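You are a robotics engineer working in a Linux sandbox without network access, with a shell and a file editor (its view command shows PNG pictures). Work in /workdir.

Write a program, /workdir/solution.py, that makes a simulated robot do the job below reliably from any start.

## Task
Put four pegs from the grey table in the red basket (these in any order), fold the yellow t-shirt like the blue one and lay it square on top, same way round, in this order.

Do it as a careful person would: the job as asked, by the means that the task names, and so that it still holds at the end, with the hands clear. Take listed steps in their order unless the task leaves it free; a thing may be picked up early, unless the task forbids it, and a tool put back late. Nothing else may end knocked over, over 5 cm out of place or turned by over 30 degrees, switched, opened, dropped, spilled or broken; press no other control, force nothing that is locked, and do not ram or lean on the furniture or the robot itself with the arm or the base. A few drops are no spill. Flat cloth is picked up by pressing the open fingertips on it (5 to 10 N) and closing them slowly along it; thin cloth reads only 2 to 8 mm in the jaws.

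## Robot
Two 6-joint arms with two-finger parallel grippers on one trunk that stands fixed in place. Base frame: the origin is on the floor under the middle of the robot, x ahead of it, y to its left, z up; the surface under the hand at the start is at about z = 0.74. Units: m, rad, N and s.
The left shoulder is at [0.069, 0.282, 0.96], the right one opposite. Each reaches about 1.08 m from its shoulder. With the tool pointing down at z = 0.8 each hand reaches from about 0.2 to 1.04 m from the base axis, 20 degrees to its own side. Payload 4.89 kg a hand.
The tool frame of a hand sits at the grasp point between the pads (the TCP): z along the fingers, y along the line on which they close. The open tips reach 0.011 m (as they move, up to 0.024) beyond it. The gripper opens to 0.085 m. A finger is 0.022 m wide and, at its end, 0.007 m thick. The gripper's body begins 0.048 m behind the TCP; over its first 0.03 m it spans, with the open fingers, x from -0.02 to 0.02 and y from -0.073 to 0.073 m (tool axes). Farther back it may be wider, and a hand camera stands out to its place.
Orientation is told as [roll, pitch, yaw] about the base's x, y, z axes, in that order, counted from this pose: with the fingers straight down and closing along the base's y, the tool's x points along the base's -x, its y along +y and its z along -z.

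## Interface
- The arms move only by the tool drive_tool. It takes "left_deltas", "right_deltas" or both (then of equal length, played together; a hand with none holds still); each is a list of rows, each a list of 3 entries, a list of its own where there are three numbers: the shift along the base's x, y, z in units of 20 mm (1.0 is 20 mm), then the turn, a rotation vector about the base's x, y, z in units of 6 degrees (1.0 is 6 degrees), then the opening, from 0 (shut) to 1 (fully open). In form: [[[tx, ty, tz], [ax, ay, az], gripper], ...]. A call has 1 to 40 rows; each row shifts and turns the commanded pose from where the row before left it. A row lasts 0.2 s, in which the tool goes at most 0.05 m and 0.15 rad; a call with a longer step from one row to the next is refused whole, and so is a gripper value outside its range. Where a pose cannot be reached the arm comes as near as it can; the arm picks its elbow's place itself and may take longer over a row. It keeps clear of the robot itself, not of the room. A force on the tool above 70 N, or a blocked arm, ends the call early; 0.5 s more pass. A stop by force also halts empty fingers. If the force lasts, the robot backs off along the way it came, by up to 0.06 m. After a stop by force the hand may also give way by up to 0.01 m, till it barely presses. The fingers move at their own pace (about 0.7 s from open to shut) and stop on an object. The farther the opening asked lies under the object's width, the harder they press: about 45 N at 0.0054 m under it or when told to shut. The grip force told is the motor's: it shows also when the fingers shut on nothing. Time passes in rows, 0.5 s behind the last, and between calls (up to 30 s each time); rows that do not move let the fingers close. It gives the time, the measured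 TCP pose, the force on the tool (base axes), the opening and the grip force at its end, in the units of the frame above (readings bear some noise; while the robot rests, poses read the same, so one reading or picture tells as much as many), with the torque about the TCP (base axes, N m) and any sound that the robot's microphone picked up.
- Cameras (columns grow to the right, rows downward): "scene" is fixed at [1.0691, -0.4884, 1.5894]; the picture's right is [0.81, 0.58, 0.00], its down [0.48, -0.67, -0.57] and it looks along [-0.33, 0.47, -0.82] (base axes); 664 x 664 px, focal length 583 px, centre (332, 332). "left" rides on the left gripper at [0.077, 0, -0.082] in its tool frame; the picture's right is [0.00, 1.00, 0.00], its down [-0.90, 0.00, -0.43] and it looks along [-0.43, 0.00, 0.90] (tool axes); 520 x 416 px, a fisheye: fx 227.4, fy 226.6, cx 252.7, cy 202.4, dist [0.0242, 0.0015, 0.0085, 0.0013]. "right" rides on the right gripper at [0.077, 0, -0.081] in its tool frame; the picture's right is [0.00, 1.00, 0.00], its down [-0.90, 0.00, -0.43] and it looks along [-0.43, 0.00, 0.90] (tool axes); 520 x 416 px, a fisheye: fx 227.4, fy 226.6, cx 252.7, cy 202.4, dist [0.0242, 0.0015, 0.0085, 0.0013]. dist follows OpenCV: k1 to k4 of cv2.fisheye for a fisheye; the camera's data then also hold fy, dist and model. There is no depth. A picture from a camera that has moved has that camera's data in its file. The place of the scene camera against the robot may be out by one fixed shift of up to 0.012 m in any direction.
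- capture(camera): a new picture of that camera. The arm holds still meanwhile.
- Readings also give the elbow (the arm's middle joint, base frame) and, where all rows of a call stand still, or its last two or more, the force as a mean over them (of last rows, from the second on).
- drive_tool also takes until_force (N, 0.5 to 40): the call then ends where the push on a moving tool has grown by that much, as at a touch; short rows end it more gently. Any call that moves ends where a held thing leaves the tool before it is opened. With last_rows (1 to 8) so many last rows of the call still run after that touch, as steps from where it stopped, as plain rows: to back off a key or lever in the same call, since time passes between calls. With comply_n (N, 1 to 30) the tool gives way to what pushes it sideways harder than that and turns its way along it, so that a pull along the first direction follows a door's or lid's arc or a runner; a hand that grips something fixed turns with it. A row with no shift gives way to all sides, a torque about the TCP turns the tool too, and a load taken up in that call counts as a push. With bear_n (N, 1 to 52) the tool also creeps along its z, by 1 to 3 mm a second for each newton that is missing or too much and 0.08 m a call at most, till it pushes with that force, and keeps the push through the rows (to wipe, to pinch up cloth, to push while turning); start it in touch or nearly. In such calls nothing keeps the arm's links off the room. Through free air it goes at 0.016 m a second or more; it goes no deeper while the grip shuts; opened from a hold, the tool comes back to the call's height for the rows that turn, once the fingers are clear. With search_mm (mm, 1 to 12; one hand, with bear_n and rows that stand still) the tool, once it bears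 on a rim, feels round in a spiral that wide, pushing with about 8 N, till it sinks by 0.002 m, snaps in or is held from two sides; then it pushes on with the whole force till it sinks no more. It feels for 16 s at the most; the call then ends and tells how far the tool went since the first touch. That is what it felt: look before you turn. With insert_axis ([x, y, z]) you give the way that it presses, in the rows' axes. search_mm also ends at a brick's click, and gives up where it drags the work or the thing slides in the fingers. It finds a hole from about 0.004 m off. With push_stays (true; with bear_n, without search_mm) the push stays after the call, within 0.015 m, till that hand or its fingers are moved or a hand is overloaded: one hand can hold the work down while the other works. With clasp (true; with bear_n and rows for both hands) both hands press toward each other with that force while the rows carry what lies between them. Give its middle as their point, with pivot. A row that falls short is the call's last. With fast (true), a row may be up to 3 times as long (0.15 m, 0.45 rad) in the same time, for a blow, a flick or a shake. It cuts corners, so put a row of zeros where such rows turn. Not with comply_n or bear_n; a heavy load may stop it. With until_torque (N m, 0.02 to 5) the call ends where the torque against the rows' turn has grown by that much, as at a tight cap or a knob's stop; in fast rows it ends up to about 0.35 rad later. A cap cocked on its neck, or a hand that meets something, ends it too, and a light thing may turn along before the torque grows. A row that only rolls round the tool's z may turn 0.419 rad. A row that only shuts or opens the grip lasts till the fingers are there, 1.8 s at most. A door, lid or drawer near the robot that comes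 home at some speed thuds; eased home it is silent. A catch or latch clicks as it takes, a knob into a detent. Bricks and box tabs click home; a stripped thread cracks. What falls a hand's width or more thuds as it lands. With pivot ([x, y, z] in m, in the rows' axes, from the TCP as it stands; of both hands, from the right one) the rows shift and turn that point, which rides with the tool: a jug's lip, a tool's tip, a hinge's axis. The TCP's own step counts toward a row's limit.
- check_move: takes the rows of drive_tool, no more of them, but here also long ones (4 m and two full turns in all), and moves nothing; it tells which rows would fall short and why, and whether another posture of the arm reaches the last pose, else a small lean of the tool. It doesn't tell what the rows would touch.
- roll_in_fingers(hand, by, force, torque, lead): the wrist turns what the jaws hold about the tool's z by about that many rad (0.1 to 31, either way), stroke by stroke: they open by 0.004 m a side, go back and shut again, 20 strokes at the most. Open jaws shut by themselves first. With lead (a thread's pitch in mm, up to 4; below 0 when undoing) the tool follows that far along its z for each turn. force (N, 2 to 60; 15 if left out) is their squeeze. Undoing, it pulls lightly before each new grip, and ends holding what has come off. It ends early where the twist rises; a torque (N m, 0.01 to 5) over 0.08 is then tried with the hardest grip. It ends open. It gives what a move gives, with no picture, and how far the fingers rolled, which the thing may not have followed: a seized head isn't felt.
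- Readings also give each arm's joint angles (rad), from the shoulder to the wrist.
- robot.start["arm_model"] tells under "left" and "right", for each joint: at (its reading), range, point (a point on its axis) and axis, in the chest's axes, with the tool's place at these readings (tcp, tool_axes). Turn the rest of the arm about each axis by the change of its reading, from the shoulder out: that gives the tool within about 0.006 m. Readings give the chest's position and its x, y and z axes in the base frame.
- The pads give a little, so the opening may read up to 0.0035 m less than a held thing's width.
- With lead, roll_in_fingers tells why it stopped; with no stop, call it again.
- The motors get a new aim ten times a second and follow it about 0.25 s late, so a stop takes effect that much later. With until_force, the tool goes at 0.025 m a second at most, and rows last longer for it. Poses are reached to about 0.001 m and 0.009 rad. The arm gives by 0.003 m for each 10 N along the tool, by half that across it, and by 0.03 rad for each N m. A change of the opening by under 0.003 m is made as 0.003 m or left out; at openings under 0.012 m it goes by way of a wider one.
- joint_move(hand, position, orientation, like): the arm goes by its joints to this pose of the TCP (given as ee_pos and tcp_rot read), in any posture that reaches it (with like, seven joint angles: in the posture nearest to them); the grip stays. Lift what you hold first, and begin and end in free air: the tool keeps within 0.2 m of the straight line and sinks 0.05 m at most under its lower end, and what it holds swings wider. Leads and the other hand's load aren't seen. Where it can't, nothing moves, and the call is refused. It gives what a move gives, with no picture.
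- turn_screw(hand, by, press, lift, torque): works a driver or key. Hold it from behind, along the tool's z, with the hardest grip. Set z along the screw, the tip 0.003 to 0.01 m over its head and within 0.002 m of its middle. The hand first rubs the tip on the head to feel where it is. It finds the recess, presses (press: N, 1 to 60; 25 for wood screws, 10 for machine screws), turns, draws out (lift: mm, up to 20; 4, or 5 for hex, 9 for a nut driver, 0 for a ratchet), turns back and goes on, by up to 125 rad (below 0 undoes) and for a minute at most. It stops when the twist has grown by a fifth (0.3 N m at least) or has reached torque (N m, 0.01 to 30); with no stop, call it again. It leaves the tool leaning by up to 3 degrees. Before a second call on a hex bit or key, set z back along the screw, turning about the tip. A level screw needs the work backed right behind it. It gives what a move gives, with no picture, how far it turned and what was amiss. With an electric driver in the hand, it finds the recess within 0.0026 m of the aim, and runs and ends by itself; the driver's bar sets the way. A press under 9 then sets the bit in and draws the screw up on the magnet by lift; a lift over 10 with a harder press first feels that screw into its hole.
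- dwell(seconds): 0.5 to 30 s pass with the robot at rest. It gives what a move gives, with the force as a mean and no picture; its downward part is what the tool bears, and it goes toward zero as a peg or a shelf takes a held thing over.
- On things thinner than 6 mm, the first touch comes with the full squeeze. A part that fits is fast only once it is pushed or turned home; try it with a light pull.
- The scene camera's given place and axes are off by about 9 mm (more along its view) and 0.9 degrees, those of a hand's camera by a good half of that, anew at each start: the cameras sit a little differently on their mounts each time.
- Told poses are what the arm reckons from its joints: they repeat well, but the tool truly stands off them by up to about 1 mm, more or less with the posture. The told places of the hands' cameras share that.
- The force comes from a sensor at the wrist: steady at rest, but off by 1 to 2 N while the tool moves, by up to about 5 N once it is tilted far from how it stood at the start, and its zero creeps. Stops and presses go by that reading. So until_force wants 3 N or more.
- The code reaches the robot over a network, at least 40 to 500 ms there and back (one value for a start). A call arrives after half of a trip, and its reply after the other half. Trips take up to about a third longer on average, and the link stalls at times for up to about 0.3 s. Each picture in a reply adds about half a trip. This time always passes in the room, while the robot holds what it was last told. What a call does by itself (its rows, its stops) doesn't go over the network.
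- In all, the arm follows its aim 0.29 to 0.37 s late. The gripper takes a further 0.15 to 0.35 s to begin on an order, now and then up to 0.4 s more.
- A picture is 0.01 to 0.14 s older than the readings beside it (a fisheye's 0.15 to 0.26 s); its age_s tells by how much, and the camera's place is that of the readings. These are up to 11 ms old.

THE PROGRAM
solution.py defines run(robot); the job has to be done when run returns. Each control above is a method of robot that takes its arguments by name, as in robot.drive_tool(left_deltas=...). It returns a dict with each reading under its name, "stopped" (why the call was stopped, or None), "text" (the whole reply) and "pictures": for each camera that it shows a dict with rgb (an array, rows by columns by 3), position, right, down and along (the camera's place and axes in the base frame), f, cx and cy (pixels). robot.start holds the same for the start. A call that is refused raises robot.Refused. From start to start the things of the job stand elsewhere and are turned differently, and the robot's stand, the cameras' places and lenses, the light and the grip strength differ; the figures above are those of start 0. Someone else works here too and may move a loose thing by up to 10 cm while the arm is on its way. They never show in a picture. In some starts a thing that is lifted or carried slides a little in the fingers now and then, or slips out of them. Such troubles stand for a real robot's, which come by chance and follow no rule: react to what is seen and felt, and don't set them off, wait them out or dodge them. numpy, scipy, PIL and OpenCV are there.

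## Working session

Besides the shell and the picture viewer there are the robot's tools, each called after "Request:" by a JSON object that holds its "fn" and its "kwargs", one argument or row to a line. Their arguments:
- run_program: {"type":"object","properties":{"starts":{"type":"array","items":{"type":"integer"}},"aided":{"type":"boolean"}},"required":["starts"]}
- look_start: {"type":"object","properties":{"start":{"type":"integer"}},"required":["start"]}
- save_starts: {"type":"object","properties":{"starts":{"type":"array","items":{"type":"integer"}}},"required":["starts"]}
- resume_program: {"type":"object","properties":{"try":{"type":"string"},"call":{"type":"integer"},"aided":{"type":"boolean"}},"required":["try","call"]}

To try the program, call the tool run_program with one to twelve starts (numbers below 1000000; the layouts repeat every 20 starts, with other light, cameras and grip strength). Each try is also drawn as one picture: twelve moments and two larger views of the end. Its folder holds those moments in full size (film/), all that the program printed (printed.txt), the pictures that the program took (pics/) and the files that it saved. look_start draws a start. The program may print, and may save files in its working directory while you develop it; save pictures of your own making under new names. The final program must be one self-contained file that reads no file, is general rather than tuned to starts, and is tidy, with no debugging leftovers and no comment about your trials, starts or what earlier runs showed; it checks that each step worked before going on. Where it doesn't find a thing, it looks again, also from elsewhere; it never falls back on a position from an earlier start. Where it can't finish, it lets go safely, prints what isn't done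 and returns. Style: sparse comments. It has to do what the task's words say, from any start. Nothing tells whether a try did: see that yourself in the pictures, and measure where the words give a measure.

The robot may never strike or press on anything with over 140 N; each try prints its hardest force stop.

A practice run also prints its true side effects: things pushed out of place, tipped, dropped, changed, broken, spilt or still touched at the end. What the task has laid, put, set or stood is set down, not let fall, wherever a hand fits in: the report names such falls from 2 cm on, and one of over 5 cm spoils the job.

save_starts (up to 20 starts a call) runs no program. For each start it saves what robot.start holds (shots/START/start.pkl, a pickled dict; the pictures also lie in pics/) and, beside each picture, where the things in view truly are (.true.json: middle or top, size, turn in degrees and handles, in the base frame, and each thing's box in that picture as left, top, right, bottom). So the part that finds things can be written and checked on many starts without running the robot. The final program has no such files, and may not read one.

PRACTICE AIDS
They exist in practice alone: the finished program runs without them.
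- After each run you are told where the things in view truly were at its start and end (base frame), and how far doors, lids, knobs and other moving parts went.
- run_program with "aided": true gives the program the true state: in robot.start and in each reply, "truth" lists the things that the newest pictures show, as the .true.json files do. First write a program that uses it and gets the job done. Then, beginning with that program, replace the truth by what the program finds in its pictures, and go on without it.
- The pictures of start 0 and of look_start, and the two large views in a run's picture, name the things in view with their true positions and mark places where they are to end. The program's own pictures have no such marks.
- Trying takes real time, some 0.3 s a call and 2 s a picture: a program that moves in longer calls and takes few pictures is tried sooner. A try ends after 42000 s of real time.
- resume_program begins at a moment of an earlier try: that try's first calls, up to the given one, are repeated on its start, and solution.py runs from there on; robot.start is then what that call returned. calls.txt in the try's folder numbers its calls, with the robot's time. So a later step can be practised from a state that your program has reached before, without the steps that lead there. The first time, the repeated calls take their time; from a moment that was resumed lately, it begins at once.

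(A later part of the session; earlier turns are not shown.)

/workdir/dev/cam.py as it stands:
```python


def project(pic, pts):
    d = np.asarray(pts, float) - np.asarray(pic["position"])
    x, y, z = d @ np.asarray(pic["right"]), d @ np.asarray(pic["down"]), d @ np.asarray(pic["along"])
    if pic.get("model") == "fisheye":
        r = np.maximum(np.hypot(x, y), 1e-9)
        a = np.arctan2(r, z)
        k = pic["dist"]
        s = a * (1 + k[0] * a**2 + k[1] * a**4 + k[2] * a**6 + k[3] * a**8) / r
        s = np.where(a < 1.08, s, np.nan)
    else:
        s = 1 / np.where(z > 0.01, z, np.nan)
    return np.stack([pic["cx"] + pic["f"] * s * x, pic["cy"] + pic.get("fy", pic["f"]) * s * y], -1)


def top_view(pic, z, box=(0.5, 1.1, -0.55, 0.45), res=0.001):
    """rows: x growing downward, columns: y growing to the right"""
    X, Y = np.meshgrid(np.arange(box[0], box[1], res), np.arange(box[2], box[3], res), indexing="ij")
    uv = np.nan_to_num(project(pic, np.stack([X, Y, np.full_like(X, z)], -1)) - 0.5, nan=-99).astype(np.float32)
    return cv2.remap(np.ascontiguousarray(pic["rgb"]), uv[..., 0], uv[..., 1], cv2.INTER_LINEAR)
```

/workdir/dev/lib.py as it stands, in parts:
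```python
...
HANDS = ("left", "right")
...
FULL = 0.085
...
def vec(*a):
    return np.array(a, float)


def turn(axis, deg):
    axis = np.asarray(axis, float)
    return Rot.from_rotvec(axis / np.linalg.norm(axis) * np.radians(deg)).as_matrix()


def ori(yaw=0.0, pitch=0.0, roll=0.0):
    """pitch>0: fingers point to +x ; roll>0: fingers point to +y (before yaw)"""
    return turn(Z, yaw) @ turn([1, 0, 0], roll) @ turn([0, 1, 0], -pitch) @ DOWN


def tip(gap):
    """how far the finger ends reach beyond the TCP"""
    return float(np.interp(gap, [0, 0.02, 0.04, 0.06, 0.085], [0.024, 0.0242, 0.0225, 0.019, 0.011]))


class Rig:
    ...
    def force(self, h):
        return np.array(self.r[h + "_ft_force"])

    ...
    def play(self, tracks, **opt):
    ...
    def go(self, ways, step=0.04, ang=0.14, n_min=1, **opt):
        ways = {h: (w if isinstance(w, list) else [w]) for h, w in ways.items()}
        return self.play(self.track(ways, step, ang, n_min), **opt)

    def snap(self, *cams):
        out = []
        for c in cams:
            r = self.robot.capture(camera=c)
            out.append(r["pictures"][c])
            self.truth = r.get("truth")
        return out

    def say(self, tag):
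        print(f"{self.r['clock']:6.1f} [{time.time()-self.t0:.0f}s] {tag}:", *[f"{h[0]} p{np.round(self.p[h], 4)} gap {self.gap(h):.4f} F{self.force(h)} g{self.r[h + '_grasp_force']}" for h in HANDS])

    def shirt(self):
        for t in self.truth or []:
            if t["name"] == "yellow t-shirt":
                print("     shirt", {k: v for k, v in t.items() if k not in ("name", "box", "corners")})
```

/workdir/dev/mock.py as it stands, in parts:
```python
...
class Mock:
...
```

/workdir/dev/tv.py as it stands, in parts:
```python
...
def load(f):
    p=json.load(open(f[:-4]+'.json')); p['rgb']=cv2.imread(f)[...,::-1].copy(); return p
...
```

View /workdir/pics/a.png

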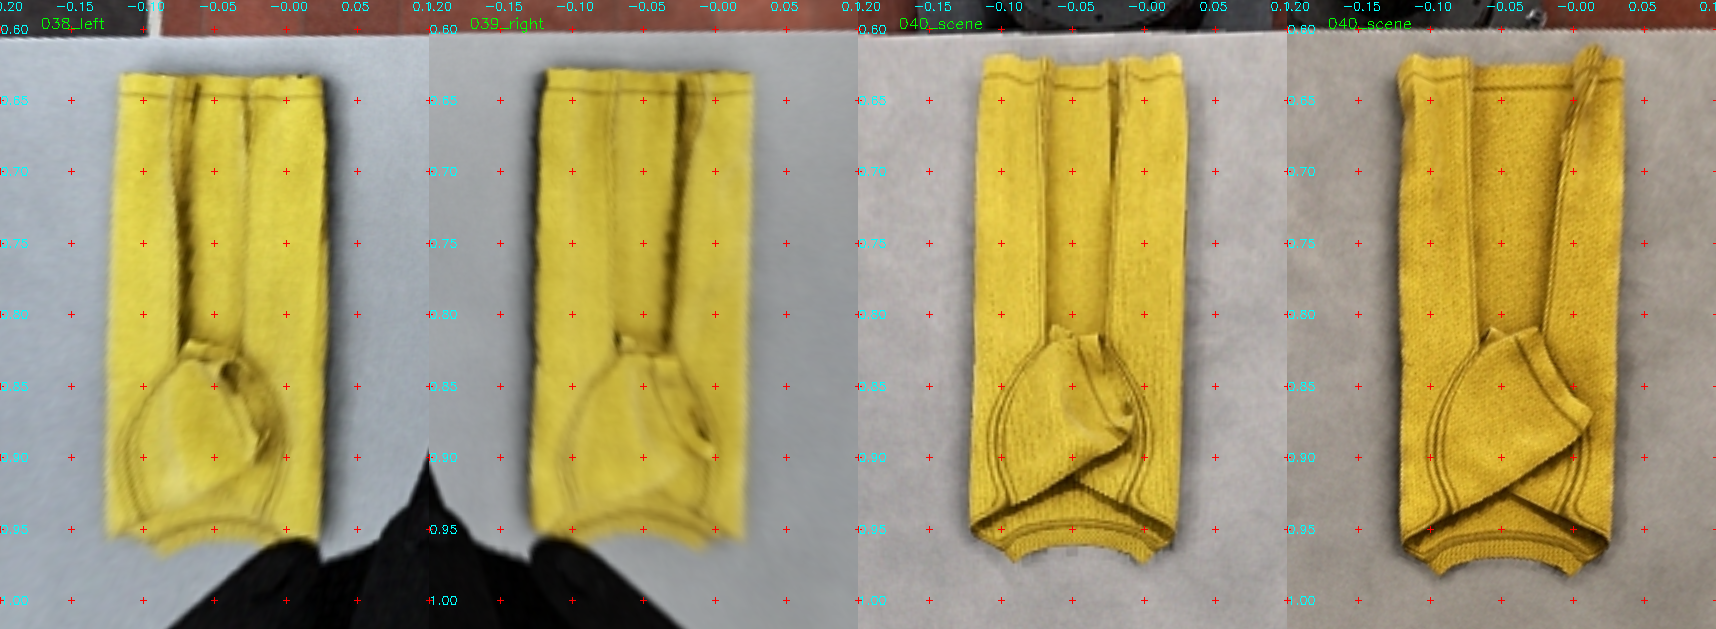

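```bash
cd /workdir; cat > dev/cl.py <<'E'

T = 0.74


def flat(deg):
    return vec(np.cos(np.radians(deg)), np.sin(np.radians(deg)), 0)


def lean(R, toward, deg):
    """tilts the tool so that the fingers point toward a level direction"""
    return turn(np.cross(toward, Z), deg) @ R if deg else R


def by_inner(c, n, R, gap):
    """TCP that puts the inner finger's end at c (z: its lowest corner)"""
    out = R[:, 1] * np.sign(R[:, 1] @ n)
    return c + out * gap / 2 - tip(gap) * R[:, 2] + Z * 0.011 * abs(R[2, 0])


def pinch(g, spec, w=0.032, press=7.0, thick=0.0025, l0=5, l1=5, lift=0.008):
    """spec: hand -> (place of the outer finger, outward direction, orientation)"""
    c = {h: vec(*(e - n * w)[:2], T + thick) for h, (e, n, R) in spec.items()}

    def pose(h, k, up=0.0):
        e, n, R = spec[h]
        S = lean(R, -n, l1 + (l0 - l1) * k / w)
        return by_inner(c[h] + up * Z, n, S, max(k, 0.004)), S, k
    g.go({h: pose(h, w, 0.05) for h in spec})
    f0 = {h: g.force(h)[2] for h in spec}
    for h in spec:
        c[h][2] -= 0.001
    g.go({h: [pose(h, w, 0.012), pose(h, w, 0.006), pose(h, w, 0.002), pose(h, w)] for h in spec}, step=0.02)
    for _ in range(4):
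        f = {h: g.force(h)[2] - f0[h] for h in spec}
        g.say("pressing")
        if all(abs(v - press) < 3 for v in f.values()):
            break
        dz = {h: -np.clip((press - f[h]) * 0.0003, -0.004, 0.004) for h in spec}
        for h in spec:
            c[h][2] += dz[h]
        g.go({h: pose(h, w) for h in spec})
    print("   inner z", {h: round(c[h][2] - T, 4) for h in c})
    gaps = list(np.linspace(w, 0, int(w / 0.005) + 1)[1:])
    g.play({h: [pose(h, k) for k in gaps] + [pose(h, 0, 0.0006), pose(h, 0, 0.0012), pose(h, 0, 0.0018), pose(h, 0, lift)] for h in spec})
    g.say("pinched")
    return {h: g.p[h] + tip(0) * g.R[h][:, 2] for h in spec}


def arc(g, tips, ends, rots, n=12, rise=0.9, power=1.0):
    tr = {}
    for h in tips:
        a, b, R0 = tips[h], ends[h], g.R[h]
        w = Rot.from_matrix(rots[h] @ R0.T).as_rotvec()
        rho = np.linalg.norm((b - a)[:2]) / 2
        tr[h] = []
        for t in np.arange(1, n + 1) / n:
            R = Rot.from_rotvec(w * t).as_matrix() @ R0
            s = (1 - np.cos(np.pi * t)) / 2
            q = a + s * (b - a) + Z * rise * rho * abs(np.sin(np.pi * t)) ** power
            tr[h].append((q - tip(0) * R[:, 2], R, 0.0))
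    g.play(tr)


def release(g, hands, onward, w=0.022):
    tr = {}
    for h in hands:
        p, R = g.p[h], g.R[h]
        tr[h] = [(p + onward * a + Z * b, R, w) for a, b in [(0.0005, 0), (0.001, 0), (0.0015, 0), (0.002, 0), (0.008, 0.002), (0.018, 0.008), (0.024, 0.025), (0.026, 0.05), (0.026, 0.08)]]
    g.play(tr)


def yellow(rgb):
    r, gr, b = (rgb[..., i].astype(float) for i in range(3))
    return (b < 0.6 * gr) & (gr > 0.62 * r) & (r > 0.9 * gr) & (gr > 50)


def cloud(pic, z, box=(0.56, 1.05, -0.3, 0.2)):
    m = cv2.morphologyEx(yellow(top_view(pic, z, box)).astype(np.uint8), cv2.MORPH_OPEN, np.ones((3, 3)))
    i, j = np.nonzero(m)
    return np.stack([box[0] + i * 0.001, box[2] + j * 0.001], 1)
E
cat > dev/e3.py <<'E'


def park(g):
    g.go({"left": ([0.76, 0.16, 0.95], ori(), 0.06), "right": ([0.76, -0.26, 0.95], ori(), 0.06)}, step=0.048)
    pics = g.snap("left", "right", "scene")
    g.say("parked")
    g.shirt()
    return pics


def truth(g, name):
    return [t for t in g.truth if t["name"] == name]


def side(g, s, m, roll, yc, half, w=0.032):
    far, near = ("left", "right") if s > 0 else ("right", "left")
    n = vec(0, s, 0)
    n2 = flat(s * 105)
    spec = {near: (vec(0.645, yc + s * (0.136 + m), 0), n, ori(0, 5)),
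            far: (vec(0.868, yc + s * 0.205, 0) + n2 * m, n2, ori(s * 15, 0))}
    g.go({h: (vec(e[0], e[1], 0.87) - k * w / 2, R, w) for h, (e, k, R) in spec.items()}, step=0.048)
    tips = pinch(g, spec, w, lift=0.004)
    yf = yc + s * half
    ends = {h: vec(q[0], 2 * yf - q[1] + s * (0.007 if h == near else 0.012), T + (0.016 if h == near else 0.034)) for h, q in tips.items()}
    arc(g, tips, ends, {near: lean(ori(), n, roll), far: ori(-s * 15, 12)}, n=11)
    release(g, HANDS, -n)


def halve(g, pics, na, ln, pitch, w):
    L, Rr = cloud(pics[0], 0.747), cloud(pics[1], 0.747)
    sel = lambda c, a, b: c[(c[:, 0] > a) & (c[:, 0] < b), 1]
    yl, yr = np.percentile(sel(L, 0.9, 0.94), 99.7), np.percentile(sel(Rr, 0.9, 0.94), 0.3)
    hl, hr = np.percentile(sel(L, 0.64, 0.68), 99.7), np.percentile(sel(Rr, 0.64, 0.68), 0.3)
    t = truth(g, "yellow t-shirt")[0]
    xs = t["neck"][0] - 0.013
    xh = (t["own_corners"][0][0] + t["own_corners"][1][0]) / 2 - 0.004
    print("strip", yl, yr, hl, hr, xs, xh)
    spec = {}
    for h, s, y in (("left", 1, yl), ("right", -1, yr)):
        n = flat(s * na)
        e = {30: vec(xs + 0.010, y - s * 0.010, 0), 59: vec(xs + 0.002, y, 0), 90: vec(xs - 0.014, y + s * 0.003, 0)}[na]
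        spec[h] = (e, n, lean(ori(s * (na - 90)), flat(s * (na - 90)), ln))
    g.go({h: (vec(e[0], e[1], 0.87) - k * w / 2 - vec(0.03, 0, 0), R, w) for h, (e, k, R) in spec.items()}, step=0.048)
    tips = pinch(g, spec, w, thick=0.005, l0=4, l1=4)
    g.snap("left", "right")
    dy = (hl + hr - yl - yr) / 2
    ends = {h: vec(xh + 0.008 + xs - q[0], q[1] + dy, T + 0.03) for h, q in tips.items()}
    arc(g, tips, ends, {h: turn([0, 1, 0], -pitch) @ g.R[h] for h in HANDS}, n=16, rise=0.8)
    g.say("halved")
    g.snap("left", "right", "scene")
    release(g, HANDS, vec(-1, 0, 0), w=0.028)


def carry(g, pics, w, l1, pitch, low):
    c = np.vstack([cloud(pics[0], 0.752), cloud(pics[1], 0.752)])
    yc = (np.percentile(c[:, 1], 1) + np.percentile(c[:, 1], 99)) / 2
    mid = c[abs(c[:, 1] - yc) < 0.03]
    xf = np.percentile(mid[:, 0], 99.3)
    blue = truth(g, "folded blue t-shirt")[0]["centre"]
    print("bundle", yc, xf)
    n = flat(0)
    if w is None:
        g.go({"left": ([0.70, 0.25, 0.9], lean(ori(), vec(0, -1, 0), 35), FULL), "right": ([xf - 0.085, yc, 0.82], ori(90), FULL)})
        g.go({"right": ([xf - 0.085, yc, 0.775],)})
        g.go({"right": ([xf - 0.085, yc, 0.75],)}, step=0.004, until_force=3)
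        g.say("pressed")
        for a in (45, 0, -45, -90):
            g.go({"right": (None, ori(a))}, ang=0.14)
            g.say("turned")
            g.snap("scene", "left")
        g.go({"right": (g.p["right"] + 0.08 * Z,)})
        return
    g.go({"left": ([0.70, 0.25, 0.9], lean(ori(), vec(0, -1, 0), 35), FULL), "right": ([xf - 0.02, yc, 0.87], ori(90), w)})
    q = pinch(g, {"right": (vec(xf + 0.005, yc, 0), n, ori(90))}, w, thick=0.010, l0=7, l1=l1, lift=0.012)["right"]
    g.snap("right", "left")
    W = lambda x, y, z, R: (vec(x, y, z) - tip(0) * R[:, 2], R, 0.0)
    g.go({"right": [W(q[0] - 0.02, yc, 0.84, ori(90)), W(q[0] - 0.06, yc, 0.91, ori(90)), W(q[0] - 0.06, yc, 0.965, ori(90))]}, step=0.03)
    g.say("hanging")
    g.snap("right", "left", "scene")
    x0, y0 = blue[0] - 0.089, blue[1]
    g.go({"right": [W(0.82, (yc + y0) / 2, 0.965, ori(0)), W(x0 + 0.225, y0, 0.965, ori(-90))],
          "left": [([0.70, 0.1, 0.9],), ([0.72, -0.05, 0.86], lean(ori(), vec(0, -1, 0), 55))]}, step=0.03, ang=0.14)
    g.snap("left", "scene")
    P = lambda a: lean(ori(-90), n, a)
    g.go({"right": [W(x0 + 0.21, y0, 0.92, P(0)), W(x0 + 0.15, y0, 0.92 - low, P(pitch * 0.3))]}, step=0.025)
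    g.snap("left", "scene")
    g.go({"right": [W(x0 + 0.07, y0, 0.86 - low / 2, P(pitch * 0.8))]}, step=0.025)
    g.snap("left", "scene")
    g.go({"right": [W(x0 + 0.035, y0, 0.82, P(pitch)), W(x0 + 0.028, y0, 0.795, P(pitch))]}, step=0.02)
    g.say("laid")
    g.snap("right", "left", "scene")
    release(g, ["right"], -n, w=0.04)
    g.go({"right": ([0.72, y0, 0.92], ori(), FULL)})
    g.snap("right", "left")


VAR = {0.6166: ((59, 18, 30, 0.034), (0.045, 22, 40, 0.0)),
       0.5852: ((30, 22, 30, 0.034), (0.06, 22, 40, 0.0)),
       0.6243: ((30, 22, 50, 0.028), (0.045, 7, 30, 0.03)),
       0.5792: ((90, 18, 30, 0.030), (0.06, 7, 50, 0.03)),
       0.5345: ((59, 18, 45, 0.028), (None, 0, 0, 0)),
       0.5155: ((30, 22, 40, 0.040), (0.08, 22, 50, 0.02))}


def run(robot):
    g = Rig(robot)
    H, C = VAR[round(g.p["left"][0], 4)]
    print(H, C)
    side(g, 1, 0.001, 45, -0.05, 0.083)
    g.go({"left": ([0.76, 0.12, 0.88], ori(), None), "right": ([0.74, -0.24, 0.88], ori(), None)}, step=0.048)
    g.snap("scene")
    g.shirt()
    yc = truth(g, "yellow t-shirt")[0]["own_corners"][0][1] + 0.135
    side(g, -1, 0.001, 45, yc, 0.083)
    halve(g, park(g), *H)
    carry(g, park(g), *C)
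    park(g)
E
cat dev/lib.py dev/cam.py dev/cl.py dev/e3.py > solution.py
# offline: fake strip / bundle clouds
cat > dev/mock3.py <<'E'
import sys; sys.path.insert(0,'/workdir/dev')
from mock import *
ns={}; exec(open('/workdir/solution.py').read(),ns)
def cloud(pic,z,box=None):
    X,Y=np.meshgrid(np.arange(0.62,0.96 if z<0.75 else 0.795,.002),np.arange(-0.128,0.028,.002)); return np.stack([X.ravel(),Y.ravel()],1)
ns['cloud']=cloud
m=Mock(int(sys.argv[1])); ns['run'](m); print('clock',m.r['clock'])
E
for s in 4 15 1 10 5 3; do python3 dev/mock3.py $s | grep -v ' l p\|shirt\|inner\|strip\|bundle'; done
```

```text
(59, 18, 30, 0.034) (0.045, 22, 40, 0.0)
clock 75.9
(30, 22, 30, 0.034) (0.06, 22, 40, 0.0)
!! call 20 t=33.8 n=2 reach L0.813 R0.782 clear 0.078 ('box', 'box') low 0.109 ('left', 'cam')
clock 77.9
(30, 22, 50, 0.028) (0.045, 7, 30, 0.03)
!! call 20 t=33.8 n=2 reach L0.815 R0.784 clear 0.082 ('box', 'box') low 0.110 ('left', 'cam')
!! call 21 t=35.5 n=5 reach L0.814 R0.783 clear 0.094 ('box', 'box') low 0.059 ('left', 'cam')
clock 77.1
(90, 18, 30, 0.03) (0.06, 7, 50, 0.03)
!! call 22 t=37.6 n=10 reach L0.795 R0.753 clear 0.007 ('link', 'link') low 0.066 ('left', 'cam')
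!! call 25 t=41.5 n=16 reach L0.786 R0.745 clear 0.007 ('link', 'link') low 0.071 ('left', 'link')
!! call 29 t=44.0 n=9 reach L0.481 R0.415 clear 0.007 ('link', 'link') low 0.071 ('left', 'link')
clock 76.7
(59, 18, 45, 0.028) (None, 0, 0, 0)
clock 64.2
(30, 22, 40, 0.04) (0.08, 22, 50, 0.02)
clock 79.1
```

```bash
cd /workdir; sed -i 's/(30, 22,/(30, 27,/; s/(90, 18,/(72, 20,/; s/90: vec(xs - 0.014, y + s \* 0.003, 0)/72: vec(xs - 0.009, y + s * 0.004, 0)/' dev/e3.py; cat dev/lib.py dev/cam.py dev/cl.py dev/e3.py > solution.py; for s in 4 15 1 10 5 3; do python3 dev/mock3.py $s | grep -v ' l p\|shirt\|inner\|strip\|bundle'; done; python3 - <<'E'
import sys; sys.argv=['x']
exec(open('/workdir/dev/tv.py').read().split("if __name__")[0]); exec(open('/workdir/dev/cl.py').read())
for r in ('004_start4','004_start15'):
  for n in ('038_left','039_right'):
    c=cloud(load(f'/workdir/runs/{r}/pics/{n}.png'),0.747); print(len(c),c.min(0),c.max(0))
import pickle
for s in (1,10,5,3):
    d=pickle.load(open(f'/workdir/shots/{s}/start.pkl','rb'))
    for h in HANDS:
        c=cloud(d['pictures'][h],0.743); print(s,len(c),c.min(0),c.max(0))
E
```

```text
(59, 18, 30, 0.034) (0.045, 22, 40, 0.0)
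clock 75.9
(30, 27, 30, 0.034) (0.06, 22, 40, 0.0)
clock 78.1
(30, 27, 50, 0.028) (0.045, 7, 30, 0.03)
clock 77.3
(72, 20, 30, 0.03) (0.06, 7, 50, 0.03)
clock 76.7
(59, 18, 45, 0.028) (None, 0, 0, 0)
clock 64.2
(30, 27, 40, 0.04) (0.08, 22, 50, 0.02)
clock 79.3
49172 [ 0.632 -0.126] [0.968 0.028]
48897 [ 0.628 -0.128] [0.965 0.027]
47686 [ 0.629 -0.124] [0.962 0.038]
55715 [ 0.627 -0.124] [0.983 0.043]
1 90315 [ 0.579 -0.285] [0.971 0.15 ]
1 97588 [ 0.635 -0.259] [0.982 0.163]
10 88073 [ 0.56 -0.3 ] [0.985 0.161]
10 88995 [ 0.628 -0.256] [0.974 0.166]
5 86952 [ 0.56 -0.3 ] [0.995 0.155]
5 92241 [ 0.63  -0.267] [0.972 0.149]
3 72309 [ 0.56 -0.3 ] [0.996 0.161]
3 94077 [ 0.635 -0.265] [0.987 0.165]
```

```bash
cd /workdir; python3 - <<'E'
s=open('/workdir/dev/cl.py').read()
s=s.replace("box=(0.56, 1.05","box=(0.6, 1.05").replace("    i, j = np.nonzero(m)\n","    k, lab, st, _ = cv2.connectedComponentsWithStats(m)\n    i, j = np.nonzero(lab == 1 + np.argmax(st[1:, 4]))\n").replace("(b < 0.6 * gr)","(b < 0.55 * gr)")
open('/workdir/dev/cl.py','w').write(s)
import sys; sys.argv=['x']
exec(open('/workdir/dev/tv.py').read().split("if __name__")[0]); exec(open('/workdir/dev/cl.py').read())
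for r in ('004_start4','004_start15'):
  for n in ('038_left','039_right'):
    c=cloud(load(f'/workdir/runs/{r}/pics/{n}.png'),0.747); print(len(c),c.min(0),c.max(0))
import pickle
for s in (1,10,5,3):
    d=pickle.load(open(f'/workdir/shots/{s}/start.pkl','rb'))
    for h in HANDS:
        c=cloud(d['pictures'][h],0.743); print(s,len(c),c.min(0),c.max(0))
E
cat dev/lib.py dev/cam.py dev/cl.py dev/e3.py > solution.py; python3 dev/mock3.py 4 | tail -1
```

```text
48377 [ 0.632 -0.125] [0.967 0.028]
48130 [ 0.628 -0.127] [0.964 0.026]
47146 [ 0.629 -0.123] [0.961 0.038]
54969 [ 0.627 -0.124] [0.982 0.041]
1 88507 [ 0.627 -0.283] [0.969 0.149]
1 96385 [ 0.635 -0.259] [0.981 0.162]
10 83935 [ 0.632 -0.27 ] [0.983 0.16 ]
10 87586 [ 0.628 -0.256] [0.973 0.164]
5 84368 [ 0.64 -0.27] [0.993 0.154]
5 91229 [ 0.631 -0.266] [0.971 0.148]
3 70896 [ 0.634 -0.272] [0.994 0.16 ]
3 92964 [ 0.635 -0.264] [0.986 0.164]
clock 75.9
```

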